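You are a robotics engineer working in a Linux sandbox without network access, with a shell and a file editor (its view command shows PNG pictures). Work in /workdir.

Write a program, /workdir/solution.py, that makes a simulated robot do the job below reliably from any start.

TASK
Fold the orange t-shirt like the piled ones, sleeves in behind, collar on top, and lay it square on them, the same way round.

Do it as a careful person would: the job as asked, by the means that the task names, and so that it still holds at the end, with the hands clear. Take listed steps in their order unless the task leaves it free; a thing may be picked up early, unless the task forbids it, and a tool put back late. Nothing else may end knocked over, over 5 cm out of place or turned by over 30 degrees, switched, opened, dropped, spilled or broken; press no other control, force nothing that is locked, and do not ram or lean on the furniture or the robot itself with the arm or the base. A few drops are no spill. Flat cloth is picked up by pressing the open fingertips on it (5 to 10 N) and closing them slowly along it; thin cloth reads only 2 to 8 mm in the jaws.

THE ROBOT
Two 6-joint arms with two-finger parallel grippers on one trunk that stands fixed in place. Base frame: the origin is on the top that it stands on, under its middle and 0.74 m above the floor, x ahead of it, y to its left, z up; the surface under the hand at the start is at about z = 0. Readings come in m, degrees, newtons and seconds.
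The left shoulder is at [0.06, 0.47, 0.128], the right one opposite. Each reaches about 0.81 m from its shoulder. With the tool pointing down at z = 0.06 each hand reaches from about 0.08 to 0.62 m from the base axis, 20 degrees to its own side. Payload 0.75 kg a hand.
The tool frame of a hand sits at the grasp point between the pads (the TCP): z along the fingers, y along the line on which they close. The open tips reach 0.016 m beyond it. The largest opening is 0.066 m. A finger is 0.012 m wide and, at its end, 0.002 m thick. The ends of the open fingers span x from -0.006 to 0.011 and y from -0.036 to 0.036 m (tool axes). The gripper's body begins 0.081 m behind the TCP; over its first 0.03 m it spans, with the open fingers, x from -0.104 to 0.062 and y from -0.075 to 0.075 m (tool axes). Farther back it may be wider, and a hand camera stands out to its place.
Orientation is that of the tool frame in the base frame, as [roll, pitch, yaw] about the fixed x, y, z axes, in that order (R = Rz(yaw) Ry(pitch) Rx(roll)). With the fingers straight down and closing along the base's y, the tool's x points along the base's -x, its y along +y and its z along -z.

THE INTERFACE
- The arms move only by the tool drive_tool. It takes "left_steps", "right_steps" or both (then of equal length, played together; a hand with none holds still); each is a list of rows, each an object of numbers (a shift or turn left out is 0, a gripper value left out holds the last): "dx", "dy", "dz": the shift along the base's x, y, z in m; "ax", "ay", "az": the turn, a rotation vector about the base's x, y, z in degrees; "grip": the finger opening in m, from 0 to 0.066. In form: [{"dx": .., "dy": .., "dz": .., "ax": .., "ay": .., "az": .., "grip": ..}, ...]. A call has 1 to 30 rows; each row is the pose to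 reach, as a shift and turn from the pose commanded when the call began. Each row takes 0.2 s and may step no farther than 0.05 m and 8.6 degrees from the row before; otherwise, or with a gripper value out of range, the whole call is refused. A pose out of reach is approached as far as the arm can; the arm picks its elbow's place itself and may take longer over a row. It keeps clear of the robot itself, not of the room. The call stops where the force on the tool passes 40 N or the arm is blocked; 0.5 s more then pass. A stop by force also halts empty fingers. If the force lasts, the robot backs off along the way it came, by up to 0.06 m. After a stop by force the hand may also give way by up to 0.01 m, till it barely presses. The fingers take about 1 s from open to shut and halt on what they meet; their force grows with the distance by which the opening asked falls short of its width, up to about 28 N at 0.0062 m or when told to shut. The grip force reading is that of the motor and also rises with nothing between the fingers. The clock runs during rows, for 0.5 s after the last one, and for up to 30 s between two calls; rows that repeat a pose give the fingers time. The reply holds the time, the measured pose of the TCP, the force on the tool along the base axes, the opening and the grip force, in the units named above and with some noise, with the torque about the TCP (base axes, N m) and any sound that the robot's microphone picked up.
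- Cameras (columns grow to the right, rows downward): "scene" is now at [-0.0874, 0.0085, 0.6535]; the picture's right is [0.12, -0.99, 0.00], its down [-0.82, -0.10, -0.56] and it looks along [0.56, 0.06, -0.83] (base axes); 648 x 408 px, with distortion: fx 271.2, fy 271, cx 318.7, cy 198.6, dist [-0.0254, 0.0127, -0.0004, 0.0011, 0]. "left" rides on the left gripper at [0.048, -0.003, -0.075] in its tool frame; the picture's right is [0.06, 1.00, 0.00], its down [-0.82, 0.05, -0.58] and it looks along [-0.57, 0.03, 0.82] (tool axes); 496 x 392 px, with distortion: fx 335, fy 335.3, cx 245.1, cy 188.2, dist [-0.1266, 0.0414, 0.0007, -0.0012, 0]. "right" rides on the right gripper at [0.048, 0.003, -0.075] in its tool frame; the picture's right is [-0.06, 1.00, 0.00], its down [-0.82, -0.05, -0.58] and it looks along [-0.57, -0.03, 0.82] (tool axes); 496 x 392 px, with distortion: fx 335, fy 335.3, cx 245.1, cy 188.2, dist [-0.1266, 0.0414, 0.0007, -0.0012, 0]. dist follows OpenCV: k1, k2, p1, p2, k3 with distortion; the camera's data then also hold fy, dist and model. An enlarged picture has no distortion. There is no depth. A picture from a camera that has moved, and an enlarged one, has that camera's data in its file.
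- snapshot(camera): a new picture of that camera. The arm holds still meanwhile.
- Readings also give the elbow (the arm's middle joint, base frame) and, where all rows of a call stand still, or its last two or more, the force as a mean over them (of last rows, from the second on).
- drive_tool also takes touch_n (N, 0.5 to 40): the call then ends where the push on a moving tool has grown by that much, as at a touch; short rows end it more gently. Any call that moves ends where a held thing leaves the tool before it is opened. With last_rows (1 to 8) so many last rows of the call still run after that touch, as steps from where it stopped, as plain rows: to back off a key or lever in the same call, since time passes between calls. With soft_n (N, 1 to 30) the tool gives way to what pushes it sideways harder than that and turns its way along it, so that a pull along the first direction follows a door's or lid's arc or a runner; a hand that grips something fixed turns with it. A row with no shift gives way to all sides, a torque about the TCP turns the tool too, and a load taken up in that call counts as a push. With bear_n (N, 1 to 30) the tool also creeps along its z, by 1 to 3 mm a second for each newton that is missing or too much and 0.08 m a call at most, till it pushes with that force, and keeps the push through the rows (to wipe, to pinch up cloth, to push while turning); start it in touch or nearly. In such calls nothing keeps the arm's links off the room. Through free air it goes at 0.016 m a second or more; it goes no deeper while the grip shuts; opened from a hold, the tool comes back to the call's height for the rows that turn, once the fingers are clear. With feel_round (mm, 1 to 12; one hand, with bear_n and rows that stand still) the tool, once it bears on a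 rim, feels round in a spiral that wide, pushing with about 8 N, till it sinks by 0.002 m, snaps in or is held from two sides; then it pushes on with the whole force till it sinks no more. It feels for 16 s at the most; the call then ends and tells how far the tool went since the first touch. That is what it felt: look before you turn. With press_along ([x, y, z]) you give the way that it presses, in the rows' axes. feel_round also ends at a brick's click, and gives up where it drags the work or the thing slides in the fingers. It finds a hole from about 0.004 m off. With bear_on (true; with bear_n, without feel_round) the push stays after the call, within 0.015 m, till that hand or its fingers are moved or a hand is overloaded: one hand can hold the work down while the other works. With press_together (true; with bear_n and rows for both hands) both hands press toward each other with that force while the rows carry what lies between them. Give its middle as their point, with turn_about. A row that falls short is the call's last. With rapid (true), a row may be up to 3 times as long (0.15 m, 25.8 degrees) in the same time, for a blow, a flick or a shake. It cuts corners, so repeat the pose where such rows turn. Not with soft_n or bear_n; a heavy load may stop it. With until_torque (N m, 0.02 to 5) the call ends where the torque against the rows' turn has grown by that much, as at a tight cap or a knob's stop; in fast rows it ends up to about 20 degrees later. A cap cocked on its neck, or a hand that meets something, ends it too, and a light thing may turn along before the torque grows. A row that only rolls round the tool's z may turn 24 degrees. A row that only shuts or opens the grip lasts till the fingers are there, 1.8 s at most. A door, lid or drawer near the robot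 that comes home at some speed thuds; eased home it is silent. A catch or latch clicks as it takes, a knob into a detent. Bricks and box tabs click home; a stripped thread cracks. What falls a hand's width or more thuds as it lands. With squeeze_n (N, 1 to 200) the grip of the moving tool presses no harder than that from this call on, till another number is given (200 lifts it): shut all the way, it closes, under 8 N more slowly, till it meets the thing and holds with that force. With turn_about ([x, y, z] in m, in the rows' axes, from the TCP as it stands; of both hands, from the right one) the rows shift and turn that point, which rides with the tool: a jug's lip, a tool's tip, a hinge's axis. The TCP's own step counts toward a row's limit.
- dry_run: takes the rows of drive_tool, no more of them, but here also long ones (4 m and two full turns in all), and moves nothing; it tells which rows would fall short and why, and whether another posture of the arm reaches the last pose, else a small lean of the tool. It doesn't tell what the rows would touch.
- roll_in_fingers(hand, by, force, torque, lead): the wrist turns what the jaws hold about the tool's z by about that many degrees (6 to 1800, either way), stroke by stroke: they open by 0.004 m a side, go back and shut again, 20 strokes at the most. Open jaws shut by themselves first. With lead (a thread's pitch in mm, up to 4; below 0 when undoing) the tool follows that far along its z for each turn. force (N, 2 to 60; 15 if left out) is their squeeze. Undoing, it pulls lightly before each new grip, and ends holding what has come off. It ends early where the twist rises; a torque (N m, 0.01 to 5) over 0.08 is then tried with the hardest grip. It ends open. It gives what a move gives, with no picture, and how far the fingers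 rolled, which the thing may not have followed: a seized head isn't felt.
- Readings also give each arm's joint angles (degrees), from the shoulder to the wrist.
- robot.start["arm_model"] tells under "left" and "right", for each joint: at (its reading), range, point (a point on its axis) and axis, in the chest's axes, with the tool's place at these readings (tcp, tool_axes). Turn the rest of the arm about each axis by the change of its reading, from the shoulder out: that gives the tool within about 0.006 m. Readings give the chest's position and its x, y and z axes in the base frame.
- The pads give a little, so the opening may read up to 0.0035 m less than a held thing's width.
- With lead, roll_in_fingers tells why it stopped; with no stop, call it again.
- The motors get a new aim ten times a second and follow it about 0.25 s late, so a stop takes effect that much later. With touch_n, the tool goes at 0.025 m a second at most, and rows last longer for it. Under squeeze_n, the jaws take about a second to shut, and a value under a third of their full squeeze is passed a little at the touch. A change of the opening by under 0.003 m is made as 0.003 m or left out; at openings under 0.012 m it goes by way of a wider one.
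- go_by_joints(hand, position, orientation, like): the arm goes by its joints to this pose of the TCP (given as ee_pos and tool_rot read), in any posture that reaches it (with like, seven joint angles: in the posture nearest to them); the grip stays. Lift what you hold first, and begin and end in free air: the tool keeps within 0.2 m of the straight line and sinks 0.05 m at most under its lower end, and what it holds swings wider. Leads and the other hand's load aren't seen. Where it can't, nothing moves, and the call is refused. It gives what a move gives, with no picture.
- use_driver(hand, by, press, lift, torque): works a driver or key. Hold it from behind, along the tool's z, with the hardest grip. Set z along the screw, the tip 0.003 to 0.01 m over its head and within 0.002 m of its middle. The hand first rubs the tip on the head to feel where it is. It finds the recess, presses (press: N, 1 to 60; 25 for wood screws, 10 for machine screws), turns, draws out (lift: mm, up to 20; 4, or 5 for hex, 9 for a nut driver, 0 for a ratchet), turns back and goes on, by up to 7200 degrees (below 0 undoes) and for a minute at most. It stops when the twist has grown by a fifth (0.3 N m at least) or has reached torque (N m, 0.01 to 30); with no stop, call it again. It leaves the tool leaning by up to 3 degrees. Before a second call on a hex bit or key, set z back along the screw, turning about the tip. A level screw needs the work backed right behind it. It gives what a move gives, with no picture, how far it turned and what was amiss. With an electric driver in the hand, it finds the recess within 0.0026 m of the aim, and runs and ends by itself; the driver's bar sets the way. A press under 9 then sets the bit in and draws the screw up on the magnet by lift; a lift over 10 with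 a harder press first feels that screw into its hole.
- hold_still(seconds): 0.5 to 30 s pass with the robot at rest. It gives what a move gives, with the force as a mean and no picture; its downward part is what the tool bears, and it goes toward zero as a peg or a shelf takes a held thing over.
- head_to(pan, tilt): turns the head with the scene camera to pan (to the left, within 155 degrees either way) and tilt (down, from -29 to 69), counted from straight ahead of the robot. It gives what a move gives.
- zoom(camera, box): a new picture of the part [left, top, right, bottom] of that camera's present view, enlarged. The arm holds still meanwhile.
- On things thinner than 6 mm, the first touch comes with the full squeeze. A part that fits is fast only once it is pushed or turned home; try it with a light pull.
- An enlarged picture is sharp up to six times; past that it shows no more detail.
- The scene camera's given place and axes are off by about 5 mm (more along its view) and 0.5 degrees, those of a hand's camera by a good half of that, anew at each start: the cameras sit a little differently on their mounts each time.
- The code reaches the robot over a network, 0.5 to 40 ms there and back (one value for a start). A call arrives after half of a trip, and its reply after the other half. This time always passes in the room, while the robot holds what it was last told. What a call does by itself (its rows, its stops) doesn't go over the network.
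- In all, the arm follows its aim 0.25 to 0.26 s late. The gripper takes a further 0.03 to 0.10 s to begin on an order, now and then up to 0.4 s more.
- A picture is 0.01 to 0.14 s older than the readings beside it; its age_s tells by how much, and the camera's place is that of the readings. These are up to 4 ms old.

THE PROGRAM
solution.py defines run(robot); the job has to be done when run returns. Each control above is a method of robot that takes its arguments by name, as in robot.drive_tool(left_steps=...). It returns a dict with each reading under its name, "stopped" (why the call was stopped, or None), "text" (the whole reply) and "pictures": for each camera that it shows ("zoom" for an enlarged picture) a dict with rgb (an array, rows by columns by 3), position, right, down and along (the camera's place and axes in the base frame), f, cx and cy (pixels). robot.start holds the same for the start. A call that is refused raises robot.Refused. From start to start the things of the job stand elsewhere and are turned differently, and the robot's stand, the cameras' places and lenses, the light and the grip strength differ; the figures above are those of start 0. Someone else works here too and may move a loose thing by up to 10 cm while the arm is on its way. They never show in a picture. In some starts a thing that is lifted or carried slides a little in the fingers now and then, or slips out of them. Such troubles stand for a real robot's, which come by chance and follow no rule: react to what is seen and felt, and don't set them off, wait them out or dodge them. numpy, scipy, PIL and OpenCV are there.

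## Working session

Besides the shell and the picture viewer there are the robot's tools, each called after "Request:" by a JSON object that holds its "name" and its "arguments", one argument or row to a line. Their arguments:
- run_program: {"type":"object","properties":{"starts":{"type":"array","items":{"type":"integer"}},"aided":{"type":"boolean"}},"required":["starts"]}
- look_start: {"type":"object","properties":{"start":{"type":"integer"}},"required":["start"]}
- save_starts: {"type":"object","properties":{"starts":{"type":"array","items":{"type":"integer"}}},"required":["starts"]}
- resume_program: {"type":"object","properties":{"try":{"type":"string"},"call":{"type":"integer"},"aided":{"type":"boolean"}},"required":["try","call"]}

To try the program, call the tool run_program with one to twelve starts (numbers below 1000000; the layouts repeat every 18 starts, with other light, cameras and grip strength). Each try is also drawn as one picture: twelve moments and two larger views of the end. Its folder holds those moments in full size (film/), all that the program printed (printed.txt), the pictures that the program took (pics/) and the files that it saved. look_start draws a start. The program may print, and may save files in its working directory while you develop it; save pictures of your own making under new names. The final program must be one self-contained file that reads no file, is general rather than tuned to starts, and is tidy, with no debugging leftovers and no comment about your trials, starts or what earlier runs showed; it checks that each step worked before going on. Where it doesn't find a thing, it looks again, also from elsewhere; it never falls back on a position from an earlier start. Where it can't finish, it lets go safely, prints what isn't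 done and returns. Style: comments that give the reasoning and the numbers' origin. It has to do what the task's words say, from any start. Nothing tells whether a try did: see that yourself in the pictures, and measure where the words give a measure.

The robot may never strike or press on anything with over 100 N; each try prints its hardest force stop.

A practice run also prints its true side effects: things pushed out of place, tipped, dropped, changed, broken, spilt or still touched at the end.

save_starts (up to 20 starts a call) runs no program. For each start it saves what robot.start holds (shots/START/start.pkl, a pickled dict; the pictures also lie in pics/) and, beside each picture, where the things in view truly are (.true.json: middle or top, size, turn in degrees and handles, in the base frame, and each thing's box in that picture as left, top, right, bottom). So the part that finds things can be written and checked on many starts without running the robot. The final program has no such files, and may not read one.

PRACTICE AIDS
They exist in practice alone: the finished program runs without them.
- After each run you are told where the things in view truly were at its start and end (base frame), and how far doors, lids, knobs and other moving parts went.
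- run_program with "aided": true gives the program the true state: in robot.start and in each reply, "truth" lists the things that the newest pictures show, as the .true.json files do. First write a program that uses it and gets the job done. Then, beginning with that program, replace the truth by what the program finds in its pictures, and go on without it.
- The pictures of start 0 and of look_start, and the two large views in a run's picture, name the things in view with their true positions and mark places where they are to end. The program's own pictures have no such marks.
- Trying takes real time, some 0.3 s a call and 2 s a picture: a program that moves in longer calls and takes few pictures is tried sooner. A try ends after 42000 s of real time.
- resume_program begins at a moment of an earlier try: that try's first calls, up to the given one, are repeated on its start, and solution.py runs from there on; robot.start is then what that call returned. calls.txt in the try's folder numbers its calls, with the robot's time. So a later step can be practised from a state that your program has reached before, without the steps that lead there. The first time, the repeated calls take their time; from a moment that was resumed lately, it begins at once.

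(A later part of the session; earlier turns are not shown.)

```bash
cd /workdir; ls runs | grep 016; for d in runs/016*; do echo == $d; grep -E "AGAIN|MISSED|Not done|more|Shape|MOVED" $d/log.txt | cut -c1-190 | head -24; done; cat dev/wrap_016.py
```

```text
016_start29
016_start30
016_start31
016_start32
016_start33
016_start34
016_start38
016_start39
016_start41
016_start42
016_start43
016_start45
== runs/016_start29
  more {'left': 0.035, 'right': 0.04099583333333301} [0.02875    0.41469167]
Shape Frame([0.357 0.022], -3.9) length 0.666 widths 0.408 0.392 collar->low 0.142 ->high 0.265 notch 0.021 area 0.259
Shape Frame([0.355 0.023], -3.6) length 0.687 widths 0.384 0.393 collar->low 0.133 ->high 0.252 notch 0.021 area 0.262
Shape Frame([0.355 0.023], -3.6) length 0.687 widths 0.384 0.394 collar->low 0.133 ->high 0.251 notch 0.021 area 0.262
  more {'left': 0.046479644172655266, 'right': 0.039253709856035046} [0.00148834 0.29251986]
Shape Frame([0.303 0.027], -1.6) length 0.681 widths 0.273 0.281 collar->low 0.145 ->high 0.128 notch 0.020 area 0.186
Shape Frame([0.325 0.265], -3.5) length 0.634 widths 0.275 0.281 collar->low 0.161 ->high 0.114 notch 0.017 area 0.175
Shape Frame([0.325 0.265], -3.5) length 0.633 widths 0.275 0.281 collar->low 0.161 ->high 0.114 notch 0.016 area 0.175
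Shape Frame([ 0.289 -0.039], 2.1) length 0.348 widths 0.283 0.297 collar->low 0.155 ->high 0.128 notch 0.019 area 0.097
Shape Frame([0.409 0.218], 78.8) length 0.344 widths 0.265 0.298 collar->low 0.124 ->high 0.141 notch 0.012 area 0.093
Shape Frame([0.409 0.231], 89.5) length 0.343 widths 0.265 0.294 collar->low 0.120 ->high 0.144 notch 0.012 area 0.092
Shape Frame([0.409 0.231], 89.6) length 0.342 widths 0.260 0.296 collar->low 0.116 ->high 0.144 notch 0.011 area 0.092
== runs/016_start30
  more {'left': 0.035, 'right': 0.01647738095238016} [0.04892857 0.40818333]
Shape Frame([ 0.346 -0.007], -3.6) length 0.656 widths 0.389 0.395 collar->low 0.127 ->high 0.261 notch 0.019 area 0.252
Shape Frame([ 0.344 -0.009], -3.3) length 0.681 widths 0.373 0.394 collar->low 0.119 ->high 0.254 notch 0.016 area 0.259
Shape Frame([ 0.344 -0.009], -3.3) length 0.681 widths 0.372 0.394 collar->low 0.119 ->high 0.254 notch 0.016 area 0.258
  more {'left': 0.0513248526841209, 'right': 0.02906153846153825} [0.00252747 0.28804725]
Shape Frame([ 0.291 -0.006], -1.4) length 0.680 widths 0.264 0.283 collar->low 0.132 ->high 0.132 notch 0.017 area 0.183
Shape Frame([0.325 0.282], -3.9) length 0.671 widths 0.257 0.282 collar->low 0.132 ->high 0.125 notch 0.018 area 0.179
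Shape Frame([0.325 0.282], -4.0) length 0.671 widths 0.257 0.281 collar->low 0.132 ->high 0.125 notch 0.018 area 0.179
Shape Frame([ 0.302 -0.034], 3.1) length 0.354 widths 0.273 0.299 collar->low 0.154 ->high 0.120 notch 0.017 area 0.097
Shape Frame([0.39  0.215], 82.8) length 0.353 widths 0.256 0.292 collar->low 0.126 ->high 0.130 notch 0.016 area 0.092
Shape Frame([0.397 0.22 ], 81.2) length 0.336 widths 0.244 0.292 collar->low 0.103 ->high 0.142 notch 0.008 area 0.088
Shape Frame([0.4   0.227], 86.9) length 0.334 widths 0.240 0.292 collar->low 0.100 ->high 0.141 notch 0.006 area 0.087
Not done: the pile is not back in its place; the pile cannot be made out.
== runs/016_start31
  more {'left': 0.035, 'right': 0.021025595238095218} [0.02910714 0.40480833]
Shape Frame([0.345 0.016], -3.9) length 0.665 widths 0.386 0.390 collar->low 0.119 ->high 0.268 notch 0.020 area 0.260
Shape Frame([0.344 0.014], -3.6) length 0.688 widths 0.375 0.389 collar->low 0.117 ->high 0.258 notch 0.016 area 0.265
Shape Frame([0.344 0.014], -3.5) length 0.688 widths 0.375 0.389 collar->low 0.117 ->high 0.258 notch 0.017 area 0.265
  more {'left': 0.04615437653951393, 'right': 0.01925666041275753} [0.00557951 0.28497603]
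Shape Frame([0.29  0.014], -0.8) length 0.687 widths 0.273 0.283 collar->low 0.121 ->high 0.151 notch 0.018 area 0.188
Shape Frame([0.326 0.289], -4.7) length 0.668 widths 0.274 0.282 collar->low 0.126 ->high 0.148 notch 0.010 area 0.185
Shape Frame([0.326 0.289], -4.7) length 0.668 widths 0.274 0.282 collar->low 0.126 ->high 0.148 notch 0.009 area 0.185
Shape Frame([ 0.298 -0.033], 0.0) length 0.353 widths 0.271 0.301 collar->low 0.132 ->high 0.139 notch 0.017 area 0.097
Shape Frame([0.401 0.228], 83.1) length 0.353 widths 0.256 0.303 collar->low 0.106 ->high 0.150 notch 0.016 area 0.094
Shape Frame([0.404 0.233], 90.4) length 0.352 widths 0.253 0.302 collar->low 0.105 ->high 0.149 notch 0.014 area 0.094
Shape Frame([0.404 0.233], 90.1) length 0.351 widths 0.252 0.303 collar->low 0.104 ->high 0.148 notch 0.013 area 0.094
  MISSED ['right']
  MISSED ['right']
  MISSED ['right']
  MISSED ['right']
AGAIN place the fingers do not get hold of the cloth
Shape Frame([0.402 0.232], 91.5) length 0.350 widths 0.259 0.301 collar->low 0.114 ->high 0.145 notch 0.012 area 0.094
  MISSED ['right']
  MISSED ['right']
Not done: the pile is not back in its place; the pile cannot be made out.
== runs/016_start32
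  MISSED ['right']
  more {'left': 0.035, 'right': 0.030777106227105833} [0.06521978 0.41997619]
Shape Frame([0.359 0.005], -4.8) length 0.673 widths 0.419 0.395 collar->low 0.160 ->high 0.259 notch 0.019 area 0.265
Shape Frame([0.357 0.004], -4.6) length 0.689 widths 0.398 0.397 collar->low 0.147 ->high 0.251 notch 0.018 area 0.268
Shape Frame([0.357 0.004], -4.6) length 0.689 widths 0.399 0.396 collar->low 0.147 ->high 0.252 notch 0.019 area 0.268
  more {'left': 0.03823995963585913, 'right': 0.031230936206066318} [0.0148047  0.29649829]
Shape Frame([0.307 0.012], -2.7) length 0.685 widths 0.285 0.279 collar->low 0.157 ->high 0.128 notch 0.020 area 0.190
Shape Frame([0.325 0.267], -3.4) length 0.629 widths 0.286 0.278 collar->low 0.165 ->high 0.121 notch 0.015 area 0.178
Shape Frame([0.325 0.267], -3.3) length 0.629 widths 0.286 0.278 collar->low 0.169 ->high 0.117 notch 0.015 area 0.178
Shape Frame([ 0.286 -0.024], 2.2) length 0.344 widths 0.279 0.298 collar->low 0.182 ->high 0.097 notch 0.018 area 0.097
Shape Frame([0.405 0.23 ], 85.1) length 0.351 widths 0.276 0.294 collar->low 0.178 ->high 0.098 notch 0.018 area 0.097
Shape Frame([0.406 0.232], 87.6) length 0.351 widths 0.277 0.295 collar->low 0.175 ->high 0.102 notch 0.017 area 0.096
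Shape Frame([0.406 0.232], 87.7) length 0.350 widths 0.277 0.294 collar->low 0.175 ->high 0.102 notch 0.017 area 0.096
== runs/016_start33
  more {'left': 0.035, 'right': 0.0024238095238090507} [-0.01571429  0.38273333]
Shape Frame([ 0.345 -0.011], -2.1) length 0.604 widths 0.372 0.388 collar->low 0.112 ->high 0.260 notch 0.021 area 0.238
Shape Frame([ 0.348 -0.031], -2.4) length 0.614 widths 0.361 0.368 collar->low 0.112 ->high 0.249 notch 0.023 area 0.239
Shape Frame([ 0.348 -0.03 ], -2.3) length 0.620 widths 0.357 0.365 collar->low 0.111 ->high 0.246 notch 0.023 area 0.238
Not done: the shirt is not folded and on the pile; the shirt does not lie flat.
== runs/016_start34
  more {'left': 0.035, 'right': 0.012836904761904355} [0.01964286 0.39801667]
Shape Frame([0.369 0.001], -4.7) length 0.653 widths 0.385 0.395 collar->low 0.129 ->high 0.257 notch 0.026 area 0.248
Shape Frame([ 0.366 -0.   ], -4.2) length 0.682 widths 0.369 0.392 collar->low 0.125 ->high 0.244 notch 0.022 area 0.253
Shape Frame([ 0.366 -0.   ], -4.2) length 0.683 widths 0.369 0.392 collar->low 0.125 ->high 0.244 notch 0.023 area 0.253
  more {'left': 0.06821522559146453, 'right': 0.03754855248763056} [0.02496911 0.30575574]
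Shape Frame([0.316 0.006], -2.1) length 0.680 widths 0.261 0.283 collar->low 0.136 ->high 0.125 notch 0.024 area 0.181
Shape Frame([0.329 0.288], -3.4) length 0.677 widths 0.261 0.278 collar->low 0.122 ->high 0.139 notch 0.017 area 0.181
Shape Frame([0.329 0.288], -3.2) length 0.678 widths 0.259 0.280 collar->low 0.122 ->high 0.138 notch 0.018 area 0.181
Shape Frame([ 0.299 -0.013], 2.7) length 0.342 widths 0.283 0.295 collar->low 0.129 ->high 0.154 notch 0.019 area 0.095
Shape Frame([0.417 0.221], 86.8) length 0.352 widths 0.270 0.292 collar->low 0.125 ->high 0.146 notch 0.016 area 0.095
Shape Frame([0.412 0.235], 94.2) length 0.353 widths 0.268 0.293 collar->low 0.124 ->high 0.145 notch 0.016 area 0.095
Shape Frame([0.412 0.235], 93.9) length 0.353 widths 0.267 0.294 collar->low 0.122 ->high 0.144 notch 0.016 area 0.095
  MISSED ['left']
== runs/016_start38
  more {'left': 0.035, 'right': 0.024555952380951984} [0.02107143 0.40428333]
Shape Frame([0.357 0.013], -4.4) length 0.655 widths 0.388 0.387 collar->low 0.115 ->high 0.274 notch 0.021 area 0.259
Shape Frame([0.356 0.012], -4.2) length 0.686 widths 0.372 0.386 collar->low 0.110 ->high 0.262 notch 0.019 area 0.267
Shape Frame([0.356 0.012], -4.2) length 0.686 widths 0.371 0.386 collar->low 0.114 ->high 0.258 notch 0.018 area 0.267
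  more {'left': 0.06143861156163344, 'right': 0.047856634890532934} [-0.00996525  0.28994917]
Shape Frame([0.296 0.01 ], -1.4) length 0.687 widths 0.259 0.285 collar->low 0.121 ->high 0.138 notch 0.019 area 0.183
Shape Frame([0.328 0.292], -4.1) length 0.686 widths 0.260 0.284 collar->low 0.122 ->high 0.139 notch 0.020 area 0.184
Shape Frame([0.328 0.292], -4.1) length 0.685 widths 0.260 0.284 collar->low 0.122 ->high 0.139 notch 0.020 area 0.184
Shape Frame([ 0.307 -0.038], -4.6) length 0.345 widths 0.249 0.309 collar->low 0.112 ->high 0.137 notch 0.018 area 0.094
Shape Frame([0.412 0.223], 84.1) length 0.349 widths 0.236 0.315 collar->low 0.096 ->high 0.140 notch 0.015 area 0.093
Shape Frame([0.411 0.233], 91.4) length 0.348 widths 0.239 0.312 collar->low 0.100 ->high 0.140 notch 0.014 area 0.093
Shape Frame([0.411 0.233], 90.6) length 0.348 widths 0.237 0.312 collar->low 0.095 ->high 0.142 notch 0.015 area 0.093
  MISSED ['right']
  MISSED ['right']
Not done: the pile is not back in its place; the pile cannot be made out.
== runs/016_start39
  more {'left': 0.035, 'right': 0.025123809523809215} [0.03428571 0.40833333]
Shape Frame([0.354 0.001], -3.1) length 0.671 widths 0.400 0.395 collar->low 0.153 ->high 0.246 notch 0.019 area 0.260
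Shape Frame([ 0.354 -0.   ], -3.2) length 0.689 widths 0.395 0.391 collar->low 0.147 ->high 0.248 notch 0.018 area 0.265
Shape Frame([ 0.354 -0.   ], -3.2) length 0.689 widths 0.395 0.391 collar->low 0.147 ->high 0.248 notch 0.018 area 0.265
  more {'left': 0.03373644342994908, 'right': 0.01734683706516582} [0.02369966 0.29489322]
Shape Frame([0.301 0.009], -1.3) length 0.683 widths 0.277 0.279 collar->low 0.152 ->high 0.125 notch 0.018 area 0.187
Shape Frame([0.328 0.264], -3.5) length 0.623 widths 0.273 0.276 collar->low 0.181 ->high 0.093 notch 0.015 area 0.172
Shape Frame([0.328 0.264], -3.4) length 0.623 widths 0.273 0.276 collar->low 0.177 ->high 0.097 notch 0.015 area 0.171
Shape Frame([ 0.319 -0.035], 1.5) length 0.352 widths 0.283 0.309 collar->low 0.154 ->high 0.129 notch 0.019 area 0.100
Shape Frame([0.401 0.224], 89.1) length 0.361 widths 0.280 0.296 collar->low 0.154 ->high 0.126 notch 0.018 area 0.100
Shape Frame([0.401 0.224], 89.1) length 0.361 widths 0.280 0.296 collar->low 0.154 ->high 0.126 notch 0.017 area 0.100
== runs/016_start41
  MISSED ['right']
  more {'left': 0.035, 'right': 0.03312907509157492} [0.01179945 0.40592738]
Shape Frame([0.367 0.018], -4.4) length 0.639 widths 0.399 0.394 collar->low 0.124 ->high 0.275 notch 0.021 area 0.252
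Shape Frame([0.364 0.014], -4.0) length 0.674 widths 0.370 0.394 collar->low 0.114 ->high 0.256 notch 0.016 area 0.258
Shape Frame([0.363 0.017], -4.0) length 0.674 widths 0.371 0.387 collar->low 0.115 ->high 0.257 notch 0.015 area 0.256
Shape Frame([0.363 0.017], -4.0) length 0.674 widths 0.371 0.387 collar->low 0.115 ->high 0.256 notch 0.015 area 0.257
  more {'left': 0.058147372052200996, 'right': 0.05562715789408945} [-0.0194571   0.28813932]
Shape Frame([0.302 0.011], 0.0) length 0.671 widths 0.242 0.294 collar->low 0.115 ->high 0.127 notch 0.014 area 0.175
Shape Frame([0.33  0.275], -4.7) length 0.670 widths 0.278 0.290 collar->low 0.121 ->high 0.157 notch 0.015 area 0.186
Shape Frame([0.33  0.275], -4.7) length 0.670 widths 0.278 0.290 collar->low 0.121 ->high 0.158 notch 0.015 area 0.186
Shape Frame([ 0.307 -0.034], -0.7) length 0.347 widths 0.274 0.316 collar->low 0.114 ->high 0.160 notch 0.017 area 0.099
Shape Frame([0.418 0.217], 79.0) length 0.339 widths 0.259 0.315 collar->low 0.092 ->high 0.167 notch 0.012 area 0.094
Shape Frame([0.414 0.231], 91.3) length 0.339 widths 0.256 0.310 collar->low 0.093 ->high 0.163 notch 0.009 area 0.093
Shape Frame([0.414 0.231], 91.4) length 0.340 widths 0.255 0.310 collar->low 0.093 ->high 0.163 notch 0.010 area 0.093
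  MISSED ['right']
  MISSED ['right']
  MISSED ['right']
  MISSED ['right']
AGAIN place the fingers do not get hold of the cloth
Shape Frame([0.414 0.229], 91.0) length 0.342 widths 0.258 0.309 collar->low 0.096 ->high 0.161 notch 0.009 area 0.094
  MISSED ['right']
Not done: the pile is not back in its place; the pile cannot be made out.
== runs/016_start42
  more {'left': 0.035, 'right': 0.008242857142856774} [0.09571429 0.4174    ]
Shape Frame([ 0.365 -0.012], -6.7) length 0.653 widths 0.418 0.388 collar->low 0.160 ->high 0.258 notch 0.019 area 0.259
Shape Frame([ 0.365 -0.013], -6.7) length 0.683 widths 0.403 0.386 collar->low 0.153 ->high 0.250 notch 0.016 area 0.269
Shape Frame([ 0.365 -0.013], -6.7) length 0.684 widths 0.403 0.386 collar->low 0.153 ->high 0.250 notch 0.017 area 0.269
  more {'left': 0.07495338667351437, 'right': 0.04549291369367581} [0.04183671 0.31984848]
Shape Frame([ 0.307 -0.009], -4.5) length 0.679 widths 0.286 0.274 collar->low 0.167 ->high 0.119 notch 0.017 area 0.186
Shape Frame([0.328 0.289], -3.0) length 0.684 widths 0.286 0.272 collar->low 0.163 ->high 0.123 notch 0.019 area 0.187
Shape Frame([0.328 0.289], -3.1) length 0.684 widths 0.286 0.272 collar->low 0.158 ->high 0.127 notch 0.019 area 0.187
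Shape Frame([ 0.285 -0.014], 3.6) length 0.344 widths 0.281 0.299 collar->low 0.189 ->high 0.092 notch 0.017 area 0.096
Shape Frame([0.411 0.222], 82.3) length 0.350 widths 0.262 0.302 collar->low 0.157 ->high 0.105 notch 0.015 area 0.094
Shape Frame([0.409 0.232], 90.7) length 0.351 widths 0.259 0.301 collar->low 0.152 ->high 0.107 notch 0.015 area 0.093
Shape Frame([0.409 0.232], 90.7) length 0.350 widths 0.259 0.301 collar->low 0.152 ->high 0.107 notch 0.015 area 0.093
Not done: the pile is not back in its place; the pile cannot be made out.
== runs/016_start43
  more {'left': 0.035, 'right': 0.01826071428571374} [0.02392857 0.40195   ]
Shape Frame([ 0.353 -0.002], -4.1) length 0.648 widths 0.392 0.392 collar->low 0.130 ->high 0.262 notch 0.019 area 0.257
Shape Frame([ 0.352 -0.006], -3.9) length 0.680 widths 0.382 0.390 collar->low 0.122 ->high 0.260 notch 0.016 area 0.267
Shape Frame([ 0.352 -0.006], -3.9) length 0.680 widths 0.382 0.390 collar->low 0.122 ->high 0.260 notch 0.015 area 0.267
  more {'left': 0.024123662834468318, 'right': 0.02376785026742001} [-0.01485494  0.27497096]
Shape Frame([ 0.294 -0.008], -2.6) length 0.677 widths 0.275 0.282 collar->low 0.128 ->high 0.147 notch 0.016 area 0.183
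Shape Frame([0.33  0.286], -4.0) length 0.663 widths 0.272 0.277 collar->low 0.125 ->high 0.146 notch 0.008 area 0.181
Shape Frame([0.33  0.286], -4.0) length 0.663 widths 0.272 0.277 collar->low 0.129 ->high 0.142 notch 0.008 area 0.181
Shape Frame([ 0.301 -0.035], 0.4) length 0.342 widths 0.278 0.310 collar->low 0.130 ->high 0.147 notch 0.017 area 0.096
Shape Frame([0.394 0.228], 85.0) length 0.346 widths 0.261 0.309 collar->low 0.110 ->high 0.150 notch 0.015 area 0.094
Shape Frame([0.398 0.233], 87.8) length 0.339 widths 0.257 0.307 collar->low 0.102 ->high 0.156 notch 0.015 area 0.091
Shape Frame([0.398 0.233], 87.3) length 0.339 widths 0.255 0.307 collar->low 0.104 ->high 0.151 notch 0.014 area 0.091
== runs/016_start45
  MISSED ['left']
  MISSED ['left']
  MISSED ['left']
  MISSED ['left']
AGAIN first_side the fingers do not get hold of the cloth
  MISSED ['left']
  MISSED ['left']
  MISSED ['left']
  MISSED ['left']
AGAIN first_side the fingers do not get hold of the cloth
  MISSED ['left']
  MISSED ['left']
  more {'left': 0.035, 'right': 0.02857797619047553} [-0.01946429  0.39474167]
Shape Frame([ 0.359 -0.003], -4.3) length 0.659 widths 0.394 0.381 collar->low 0.130 ->high 0.264 notch 0.019 area 0.247
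Shape Frame([ 0.358 -0.003], -4.0) length 0.685 widths 0.371 0.378 collar->low 0.124 ->high 0.247 notch 0.019 area 0.251
Shape Frame([ 0.358 -0.003], -4.0) length 0.685 widths 0.371 0.378 collar->low 0.124 ->high 0.247 notch 0.019 area 0.251
  more {'left': 0.045884046863965584, 'right': 0.04005947740515481} [0.00976995 0.29789171]
Shape Frame([ 0.312 -0.001], -1.8) length 0.680 widths 0.276 0.278 collar->low 0.141 ->high 0.135 notch 0.021 area 0.182
Shape Frame([0.327 0.275], -3.1) length 0.668 widths 0.280 0.277 collar->low 0.132 ->high 0.148 notch 0.017 area 0.184
Shape Frame([0.327 0.275], -3.2) length 0.667 widths 0.280 0.277 collar->low 0.136 ->high 0.144 notch 0.017 area 0.184
Shape Frame([ 0.31  -0.037], -2.0) length 0.340 widths 0.307 0.305 collar->low 0.153 ->high 0.154 notch 0.017 area 0.100
Shape Frame([0.406 0.206], 83.7) length 0.348 widths 0.300 0.292 collar->low 0.139 ->high 0.161 notch 0.017 area 0.100
Shape Frame([0.404 0.226], 90.4) length 0.346 widths 0.288 0.293 collar->low 0.127 ->high 0.161 notch 0.016 area 0.098
Shape Frame([0.404 0.226], 90.3) length 0.346 widths 0.290 0.293 collar->low 0.129 ->high 0.161 notch 0.016 area 0.098
import sys; sys.path.insert(0,'/workdir/dev')
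import rig, sol_016 as sol, traceback, numpy as np
V={12:dict(),
   15:dict(stretch=0.01),
   2:dict(deep=0.034,short=0.05),
   13:dict(deep=0.046,sweep=0.046,hands_at=0.123),
   6:dict(taut=0.01,stretch=0.01,deep=0.034,short=0.05),
   11:dict(bite=0.016),
   3:dict(bite=0.024,deep=0.046,sweep=0.046,hands_at=0.123,stretch=0.01),
   5:dict(taut=-0.01,margin=0.026),
   7:dict(taut=0.01,fold_tilt=8),
   9:dict(s=0.172,end_tilt=28,stretch=0.005),
   14:dict(droop=0.05,lift=0.0,short=0.05,stretch=0.005),
   16:dict(s=0.16,margin=0.038,stretch=0.005)}
def run(robot):
    n=rig.start_no(); sol.note=rig.log; sol.P.update(V.get(n%18,{})); rig.log(V.get(n%18,{}))
    spy=rig.Spy2(robot)
    try: sol.run(spy)
    except Exception: rig.log(traceback.format_exc())
    spy.snapshot(camera='scene')
```

```bash
cd /workdir; python dev/st.py 016 all 4 2 0.0 0.75 -0.45 0.55 first_side; cp view/t.png view/t1.png
```

```text
(no output)
```

View /workdir/view/t1.png

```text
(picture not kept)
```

```bash
cd /workdir; cat dev/st.py; cat dev/after.py; cat dev/ph.py; cat dev/sol_common.py; cat dev/rig.py
```

```text
import sys,glob,re
sys.path.insert(0,'/workdir/dev')
from util import *
# st.py runno starts|all cols res x0 x1 y0 y1 step : top view of the first Shape after the last call of that step
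no=sys.argv[1]; runs=sorted(glob.glob(f'/workdir/runs/{no}_*'),key=lambda r:int(re.findall(r'start(\d+)',r)[0]))
if sys.argv[2]!='all': runs=[r for r in runs if re.findall(r'start(\d+)',r)[0] in sys.argv[2].split(',')]
cols=int(sys.argv[3]); res,x0,x1,y0,y1=map(float,sys.argv[4:9]); ims=[]
for r in runs:
  for step in sys.argv[9].split(','):
    L=open(r+'/log.txt').read().split('\n'); fs=[f for f in sorted(glob.glob(r+'/pics/*_scene.png')) if not f.split('/')[-1].startswith('000')]
    k=-1; f=None; armed=False
    for i,l in enumerate(L):
        if re.match(r'\s*\d+ \S*'+step,l): armed=True
        if '[scene]' in l:
            k+=1
            if armed and L[i+1].startswith('Shape'): f=fs[k]; armed=False
    if f:
        im=top(load(f),0.008,(x0,x1),(y0,y1),res); cv2.putText(im,re.findall(r'start(\d+)',r)[0]+':'+f.split('/')[-1][:3],(30,34),0,0.6,(255,0,0),2); ims.append(im)
while len(ims)%cols: ims.append(np.zeros_like(ims[0]))
cv2.imwrite('/workdir/view/t.png',np.vstack([np.hstack(ims[i:i+cols]) for i in range(0,len(ims),cols)]))
import sys,glob,re
sys.path.insert(0,'/workdir/dev')
from util import *
# after.py runno starts|all cols res x0 x1 y0 y1 [which]: top views of the scene pictures that a Shape line follows
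no=sys.argv[1]; runs=sorted(glob.glob(f'/workdir/runs/{no}_*'),key=lambda r:int(re.findall(r'start(\d+)',r)[0]))
if sys.argv[2]!='all': runs=[r for r in runs if re.findall(r'start(\d+)',r)[0] in sys.argv[2].split(',')]
cols=int(sys.argv[3]); res,x0,x1,y0,y1=map(float,sys.argv[4:9]); ims=[]
which=[int(i) for i in sys.argv[9].split(',')] if len(sys.argv)>9 else None
for r in runs:
    L=open(r+'/log.txt').read().split('\n'); fs=[f for f in sorted(glob.glob(r+'/pics/*_scene.png')) if not f.split('/')[-1].startswith('000')]
    k=-2 if no=='007' else -1; sel=[]
    for i,l in enumerate(L):
        if '[scene]' in l:
            k+=1
            if any(x.startswith(('Shape','SEE')) for x in L[i+1:i+2]): sel.append(fs[k])
    if which: sel=[sel[i] for i in which if -len(sel)<=i<len(sel)]
    for f in sel:
        im=top(load(f),0.006,(x0,x1),(y0,y1),res); cv2.putText(im,re.findall(r'start(\d+)',r)[0]+':'+f.split('/')[-1][:3],(30,34),0,0.6,(255,0,0),2); ims.append(im)
while len(ims)%cols: ims.append(np.zeros_like(ims[0]))
cv2.imwrite('/workdir/view/t.png',np.vstack([np.hstack(ims[i:i+cols]) for i in range(0,len(ims),cols)]))
import sys,glob,re,cv2,numpy as np
# ph.py runno starts|all width step cams [box x0,y0,x1,y1]: per start, the pictures taken right after calls of that step
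no=sys.argv[1]; runs=sorted(glob.glob(f'/workdir/runs/{no}_*'),key=lambda r:int(re.findall(r'start(\d+)',r)[0]))
if sys.argv[2]!='all': runs=[r for r in runs if re.findall(r'start(\d+)',r)[0] in sys.argv[2].split(',')]
w=int(sys.argv[3]); rows=[]; box=[int(v) for v in sys.argv[6].split(',')] if len(sys.argv)>6 and sys.argv[6]!='-' else None
pick=[int(v) for v in sys.argv[7].split(',')] if len(sys.argv)>7 else None
per=int(sys.argv[8]) if len(sys.argv)>8 else 1
for r in runs:
    fs=[f for f in sorted(glob.glob(r+'/pics/*.png')) if not f.split('/')[-1].startswith('000')]; k=-1; last=''; sel=[]
    for l in open(r+'/log.txt'):
        m=re.match(r'\s*\d+ (\S+)\s+t=',l)
        if m: last=m[1]
        m=re.match(r'\s*\d+   \[(\w+)\]',l)
        if m:
            k+=1
            if re.search(sys.argv[4],last) and m[1] in sys.argv[5]: sel.append(fs[k])
    if pick: sel=[sel[i] for i in pick if -len(sel)<=i<len(sel)]
    ims=[]
    for f in sel:
        im=cv2.imread(f)
        if box and 'scene' in f: im=im[box[1]:box[3],box[0]:box[2]]
        h=int(w*(0.66 if not box else (box[3]-box[1])/(box[2]-box[0]))); s=min(w/im.shape[1],h/im.shape[0]); im=cv2.resize(im,None,fx=s,fy=s,interpolation=cv2.INTER_AREA if s<1 else cv2.INTER_CUBIC)[:h,:w]
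        im=cv2.copyMakeBorder(im,0,h-im.shape[0],0,w-im.shape[1],0); cv2.putText(im,re.findall(r'start(\d+)',r)[0]+':'+f.split('/')[-1][:3],(3,14),0,0.5,(255,0,0),2); ims.append(im)
    if ims: rows.append(np.hstack(ims))
rows=[np.hstack(rows[i:i+per]) for i in range(0,len(rows),per)]
W=max(r.shape[1] for r in rows)
cv2.imwrite('/workdir/view/g.png',np.vstack([cv2.copyMakeBorder(r,0,0,0,W-r.shape[1],0) for r in rows]))
import numpy as np
def placed(spy,job,log):
    import sys; sol=sys.modules[type(job).__module__]
    spy.head_to(pan=-15,tilt=50); spy.snapshot(camera='scene'); f=job.top_shirt
    log('PLACED pile',f,spy.piles)
    for t in spy.now:
        if 'folded' not in t['name']:
            log('   top_z',t['top_z'],'neck',np.round(f.local(t['neck']),3).tolist(),'corners',np.round(f.local(t['corners']),3).tolist(),'own',np.round(f.local(t['own_corners']),3).tolist())
    if job.pile_top>0.05:
        spy.zoom(camera='scene',box=[210,100,450,320])
        arms=job.arms
        arms.follow([{'right':arms.pose('right',sol.at(f.world((-0.02,-0.2)),0.3),sol.pointing(f.angle+90),(1,1))}],speed=0.24,grip=0.066); spy.snapshot(camera='right'); job.park(['right'])
        arms.follow([{'left':arms.pose('left',sol.at(f.world((0,0.27)),0.2),sol.pointing(f.angle-90),(1,1))}],speed=0.24,grip=0.066); spy.snapshot(camera='left'); job.park(['left'])
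import sys,os,time,traceback,numpy as np
sys.path.insert(0,'/workdir/dev')
def log(*a):
    with open('log.txt','a') as f: print(*a,file=f)
def start_no(): return int(os.getcwd().split('start')[-1].split('_')[0])
class Spy:
    """logs every call"""
    def __init__(s,r): s._r=r; s.start=r.start; s.Refused=r.Refused; s.t0=time.time(); s.n=0; s.truth={}; s.piles=''
    def __getattr__(s,name):
        f=getattr(s._r,name)
        def g(**k):
            r=f(**k); s.n+=1
            for t in r.get('truth',[]): s.truth.setdefault(t['name'],t)
            if r.get('truth'): s.piles=[(t['centre'],t['yaw']+90) for t in r['truth'] if 'folded' in t['name']]
            who=[fr.name for fr in traceback.extract_stack()[-6:-1] if fr.name not in('drive','follow','still','run','<dictcomp>','<module>','picture')][-2:]
            if name=='drive_tool':
                hs=[h for h in('left','right') if h+'_steps' in k]
                log(f"{s.n:3d} {'.'.join(who):22s} t={r['t']} ({time.time()-s.t0:.0f}s)",' | '.join(f"{h[0].upper()} {np.round(np.array(r[h+'_ee_pos'])*1000).astype(int)} Fz {r[h+'_wrist_force'][2]} w {r[h+'_width']*1000:.1f}/{r[h+'_gripper_force']:.0f}" for h in hs),r['stopped'] or '')
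                extra=[l for l in r['text'].split('\n') if l and not l.startswith(('t:','left_','right_','chest','head','stopped')) and 'joints allow' not in l and 'stops so far' not in l]
                if extra: log('      >',' '.join(extra)[:260])
            elif name in('snapshot','zoom'): log(f"{s.n:3d}   [{k['camera'] if name=='snapshot' else 'zoom'}]")
            return r
        return g

class Spy2(Spy):
    """adds truth reports"""
    def snapshot(s,**k):
        r=Spy.__getattr__(s,'snapshot')(**k)
        if k['camera']=='scene':
            s.now=r.get('truth',[])
            p=sorted((t for t in s.now if 'folded' in t['name']),key=lambda t:-t['centre'][2])
            s.piles=[(t['centre'][:2],t['yaw']+90) for t in p]
        return r
    def report(s):
        for t in s.now:
            if 'folded' not in t['name']: log('   TRUE',{k:t.get(k) for k in('top_z','neck','corners','own_corners')})
    def placed(s,job):
        import sol_common as c
        c.placed(s,job,log)
```

```bash
cd /workdir; python dev/st.py 016 all 4 0.002 0.05 0.7 -0.45 0.5 first_side; cp view/t.png view/t1.png; python dev/ph.py 016 all 320 'first_side' scene - 0,1,2,3 2 2>&1 | tail -2; python -c "
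import cv2; print(cv2.imread('/workdir/view/t1.png').shape, cv2.imread('/workdir/view/g.png').shape)"
```

```text
(975, 1900, 3) (1266, 2560, 3)
```

View /workdir/view/t1.png

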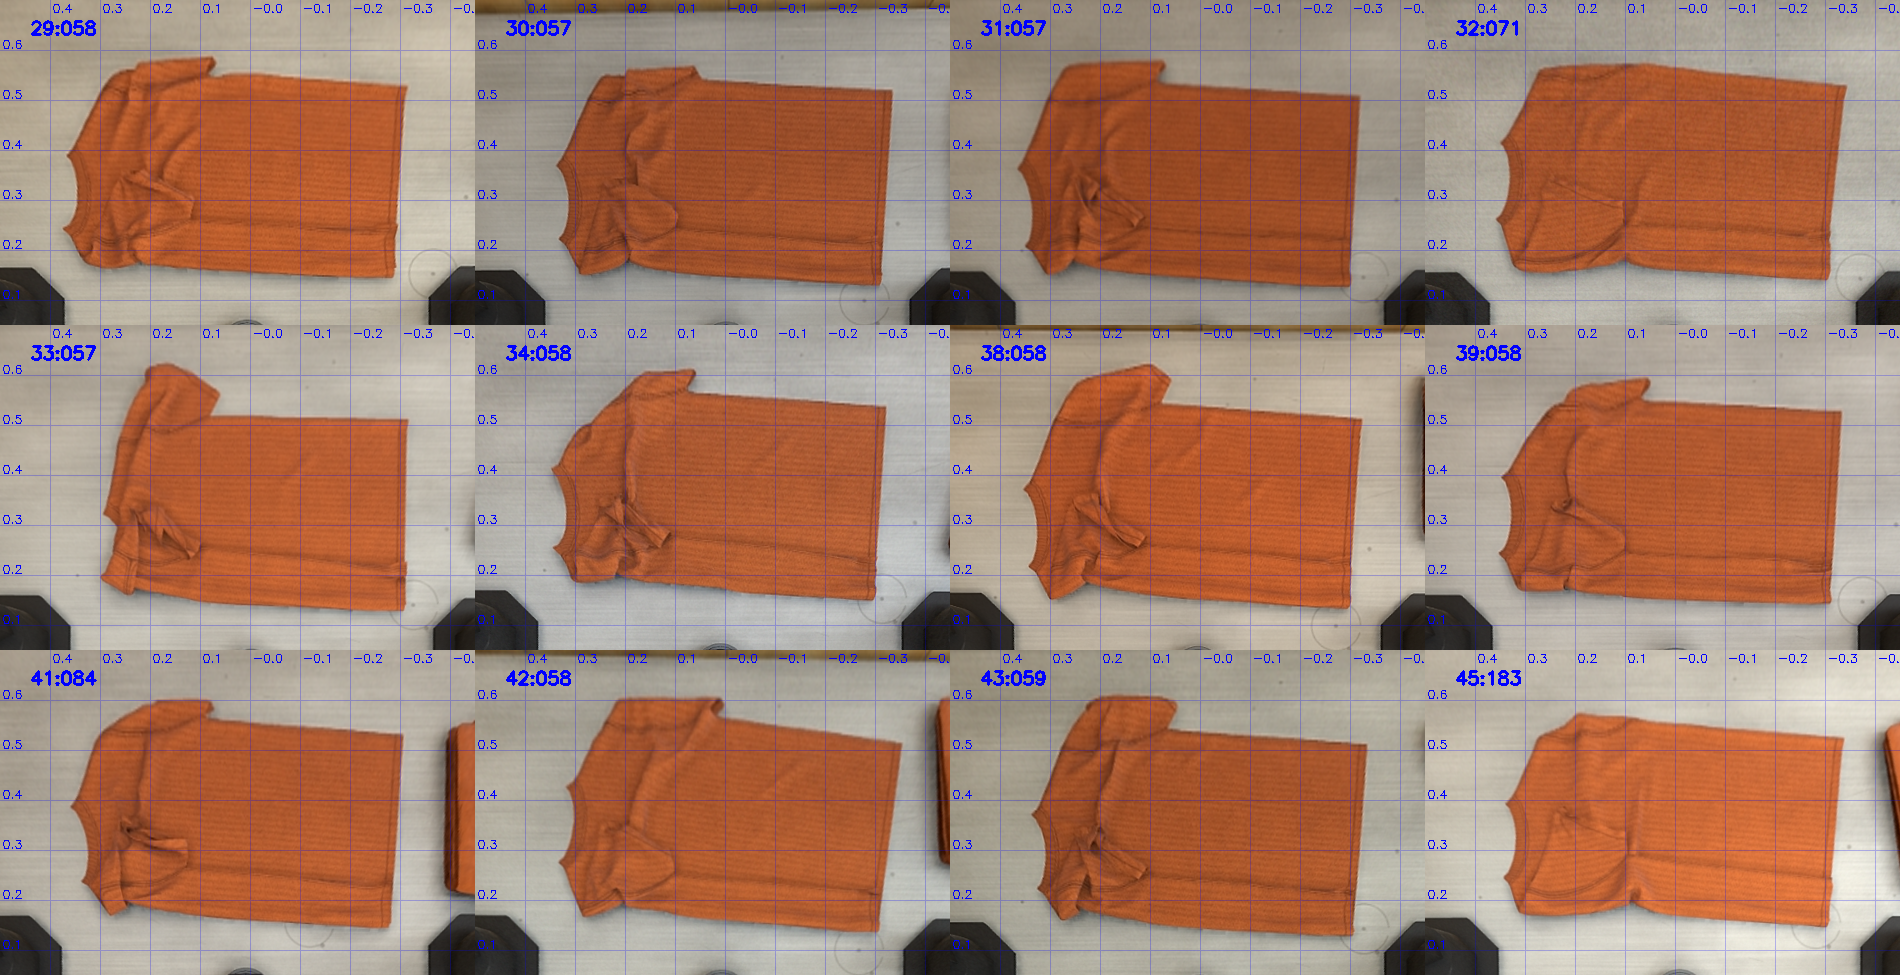

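```bash
cd /workdir; python dev/ph.py 016 33,32,39,34,41,43 380 'first_side' scene - 0,1,2,3,4 1 2>&1 | tail -2; python -c "
import cv2; print(cv2.imread('/workdir/view/g.png').shape)"
```

```text
(1500, 1900, 3)
```

View /workdir/view/g.png

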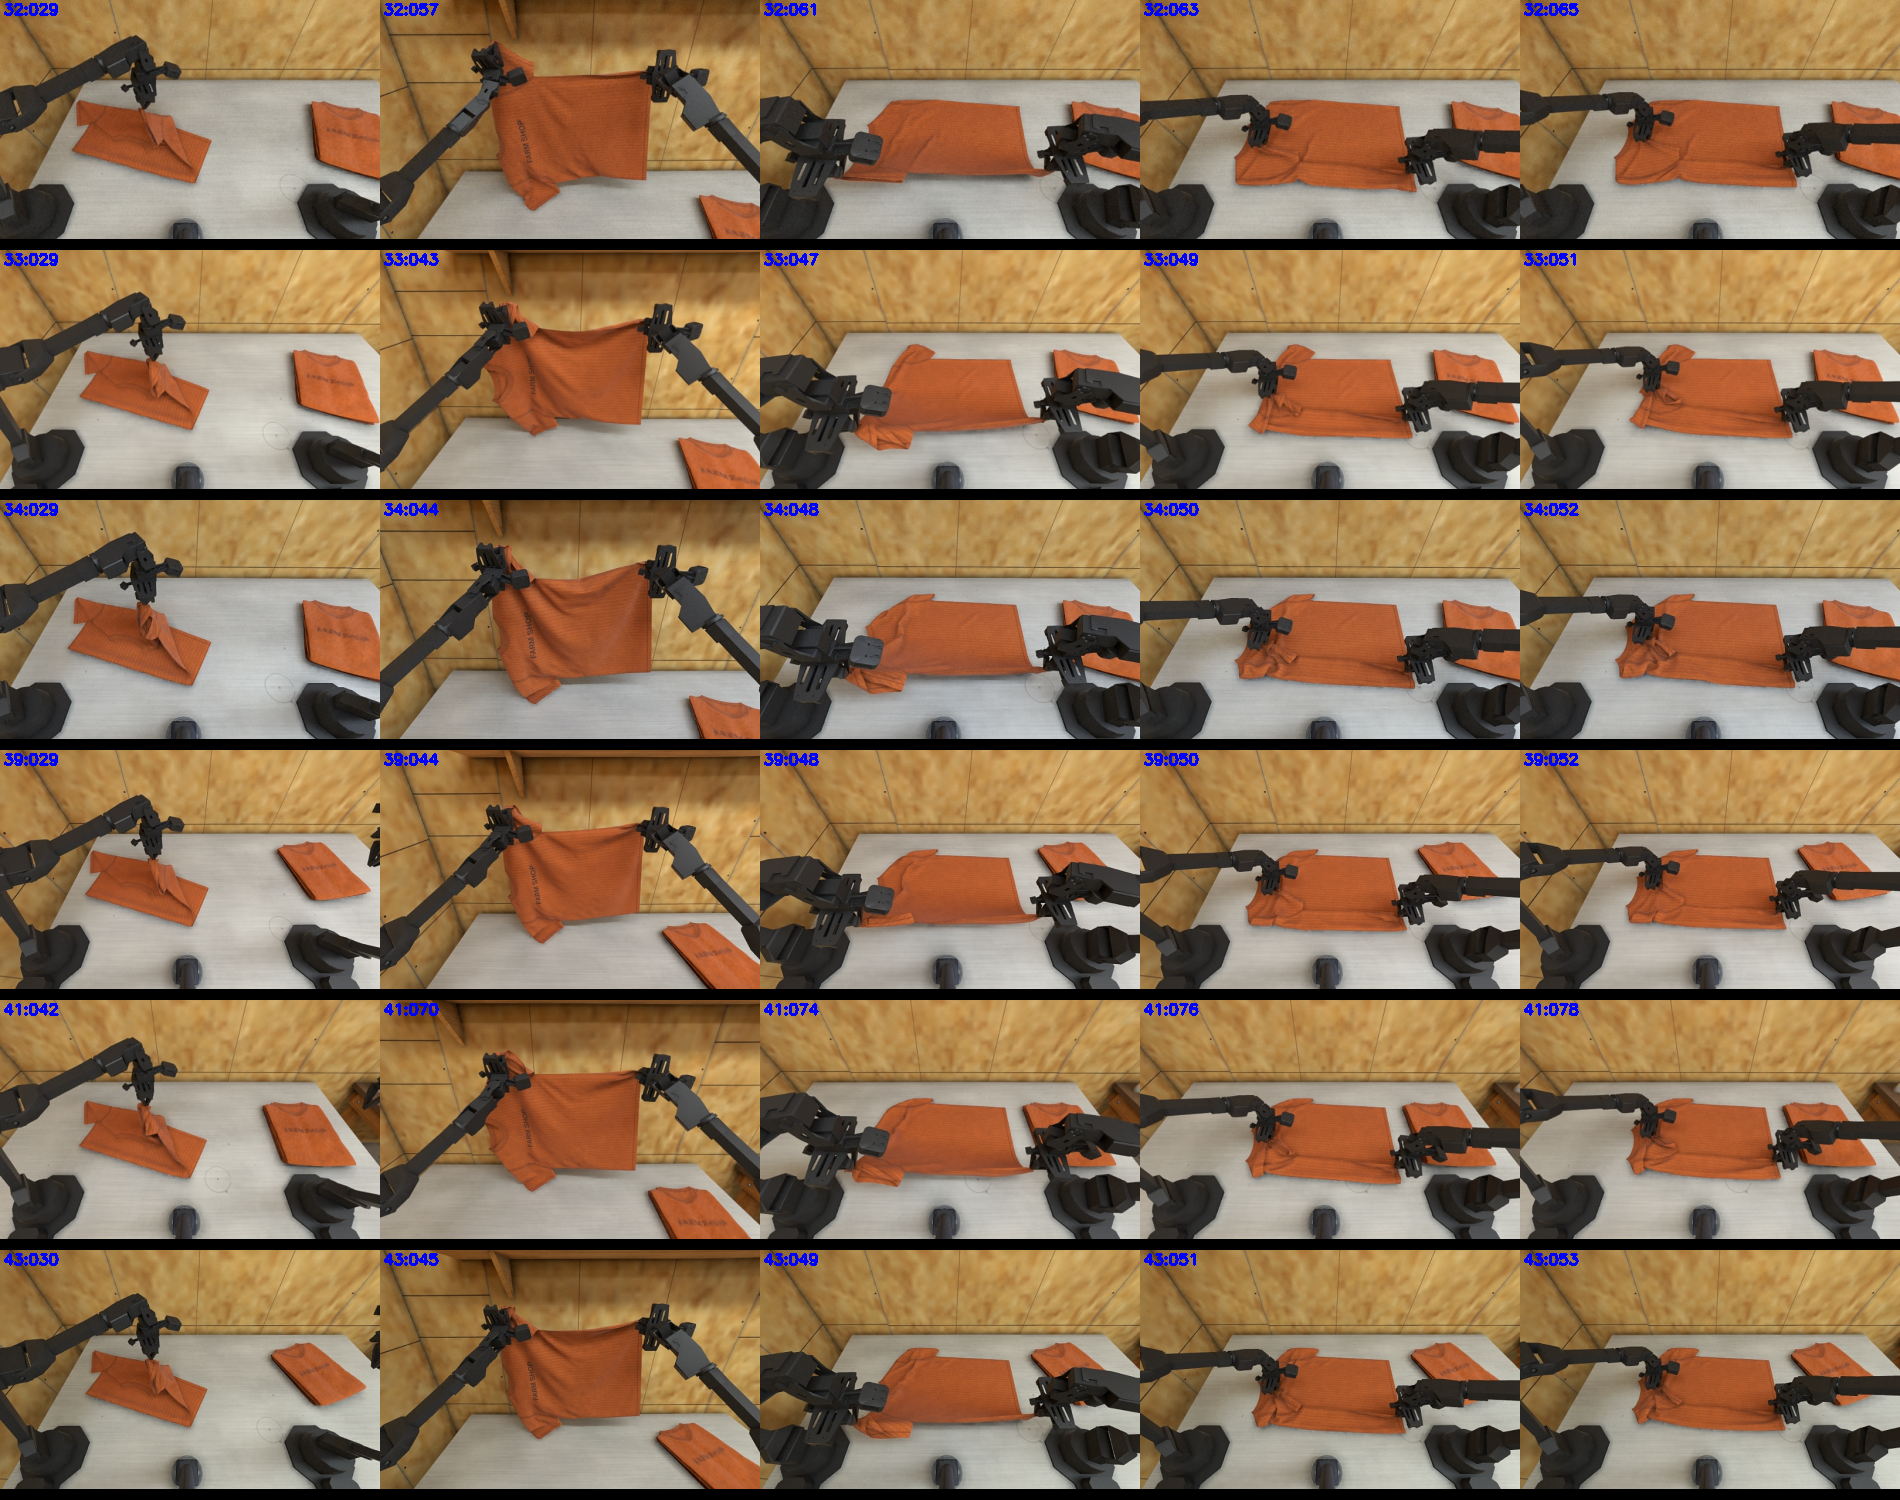

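```bash
cd /workdir; cat dev/slv.py; python dev/slv.py 016; for d in runs/016*; do echo $d $(grep -E "grasp" $d/log.txt | grep -E "w [0-9]\." | head -2 | cut -c1-110 | sed 's/.*) //'); done
```

```text
import sys,glob,re
sys.path.insert(0,'/workdir/dev')
from util import *
import sol
no=sys.argv[1]; rows=[]
def rect(p,fr,z=0.006,xs=(0.03,0.25),ys=(-0.06,0.11),res=0.0007):
    X,Y=np.meshgrid(np.arange(xs[0],xs[1],res),np.arange(ys[1],ys[0],-res))
    W=fr.world(np.stack([X,Y],-1)); uv=np.nan_to_num(project(p,np.concatenate([W,np.full(W.shape[:2]+(1,),z)],-1)),nan=-10).astype(np.float32)
    im=cv2.remap(p['rgb'],uv[...,0],uv[...,1],cv2.INTER_CUBIC)[:,:,::-1].copy()
    px=lambda q:(int((q[0]-xs[0])/res),int((ys[1]-q[1])/res))
    for s in (0.1,0.15,0.2): cv2.line(im,px((s,-0.06)),px((s,-0.045)),(255,0,0),1)
    cv2.line(im,px((0.03,0)),px((0.045,0)),(255,0,0),1)
    return im,px
for r in sorted(glob.glob(f'/workdir/runs/{no}_*'),key=lambda r:int(re.findall(r'start(\d+)',r)[0])):
    fs=[f for f in sorted(glob.glob(r+'/pics/*.png')) if not f.split('/')[-1].startswith('000')]; k=-1; sel=[]; tip=None
    for l in open(r+'/log.txt'):
        m=re.match(r'loose Frame\(\[\s*(\S+)\s+(\S+)\s*\], (\S+)\)',l)
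        if m and not sel: fr=sol.Frame((float(m[1]),float(m[2])),float(m[3])-59)
        m=re.match(r'\s*\d+   \[(\w+)\]',l)
        if m:
            k+=1
            if m[1]=='left': sel.append(fs[k])
        m=re.match(r'\s*\d+ first_side.grasp.*L \[(.*?)\]',l)
        if m and len(sel)<3: tip=fr.local(np.array([int(v) for v in m[1].split()])/1000)
    ims=[]
    for f in sel[:2]:
        im,px=rect(load(f),fr); cv2.circle(im,px(tip),4,(255,255,0),-1); cv2.putText(im,re.findall(r'start(\d+)',r)[0]+':'+f.split('/')[-1][:3],(3,14),0,0.5,(255,0,0),2); ims.append(im)
    rows.append(np.hstack(ims))
while len(rows)%3: rows.append(np.zeros_like(rows[0]))
cv2.imwrite('/workdir/view/g.png',np.vstack([np.hstack(rows[i:i+3]) for i in range(0,len(rows),3)]))
runs/016_start29 L [ 349 -159 19] Fz 7.8 w 1.9/33 R [326 -94 17] Fz 7.6 w 2.3/33
runs/016_start30 L [ 346 -130 17] Fz 6.8 w 2.0/25 R [324 -77 14] Fz 9.1 w 2.4/25
runs/016_start31 L [ 336 -134 17] Fz 7.6 w 1.8/25 R [323 -91 16] Fz 7.3 w 2.4/25
runs/016_start32 L [ 363 -185 26] Fz 8.8 w 1.7/31 R [327 -94 20] Fz 11.1 w 0.0/24
runs/016_start33 L [ 357 -113 15] Fz 7.6 w 1.9/32 R [329 -79 20] Fz 6.4 w 2.4/32
runs/016_start34 L [ 359 -135 23] Fz 11.4 w 2.0/33 R [313 -94 19] Fz 6.3 w 2.6/33
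runs/016_start38 L [ 339 -143 18] Fz 9.4 w 2.0/32 R [318 -89 16] Fz 7.2 w 2.4/33
runs/016_start39 L [ 356 -151 20] Fz 6.7 w 2.2/21 R [328 -79 17] Fz 7.4 w 3.0/21
runs/016_start41 L [ 350 -151 19] Fz 7.6 w 2.4/24 R [317 -95 14] Fz 12.2 w 0.0/19
runs/016_start42 L [ 359 -164 24] Fz 6.6 w 2.0/33 R [308 -95 19] Fz 7.3 w 2.0/33
runs/016_start43 L [ 348 -134 17] Fz 6.4 w 2.2/33 R [324 -84 19] Fz 7.3 w 2.2/33
runs/016_start45 L [ 335 -181 25] Fz 6.8 w 0.0/20 L [ 344 -175 36] Fz -0.5 w 0.0/20
```

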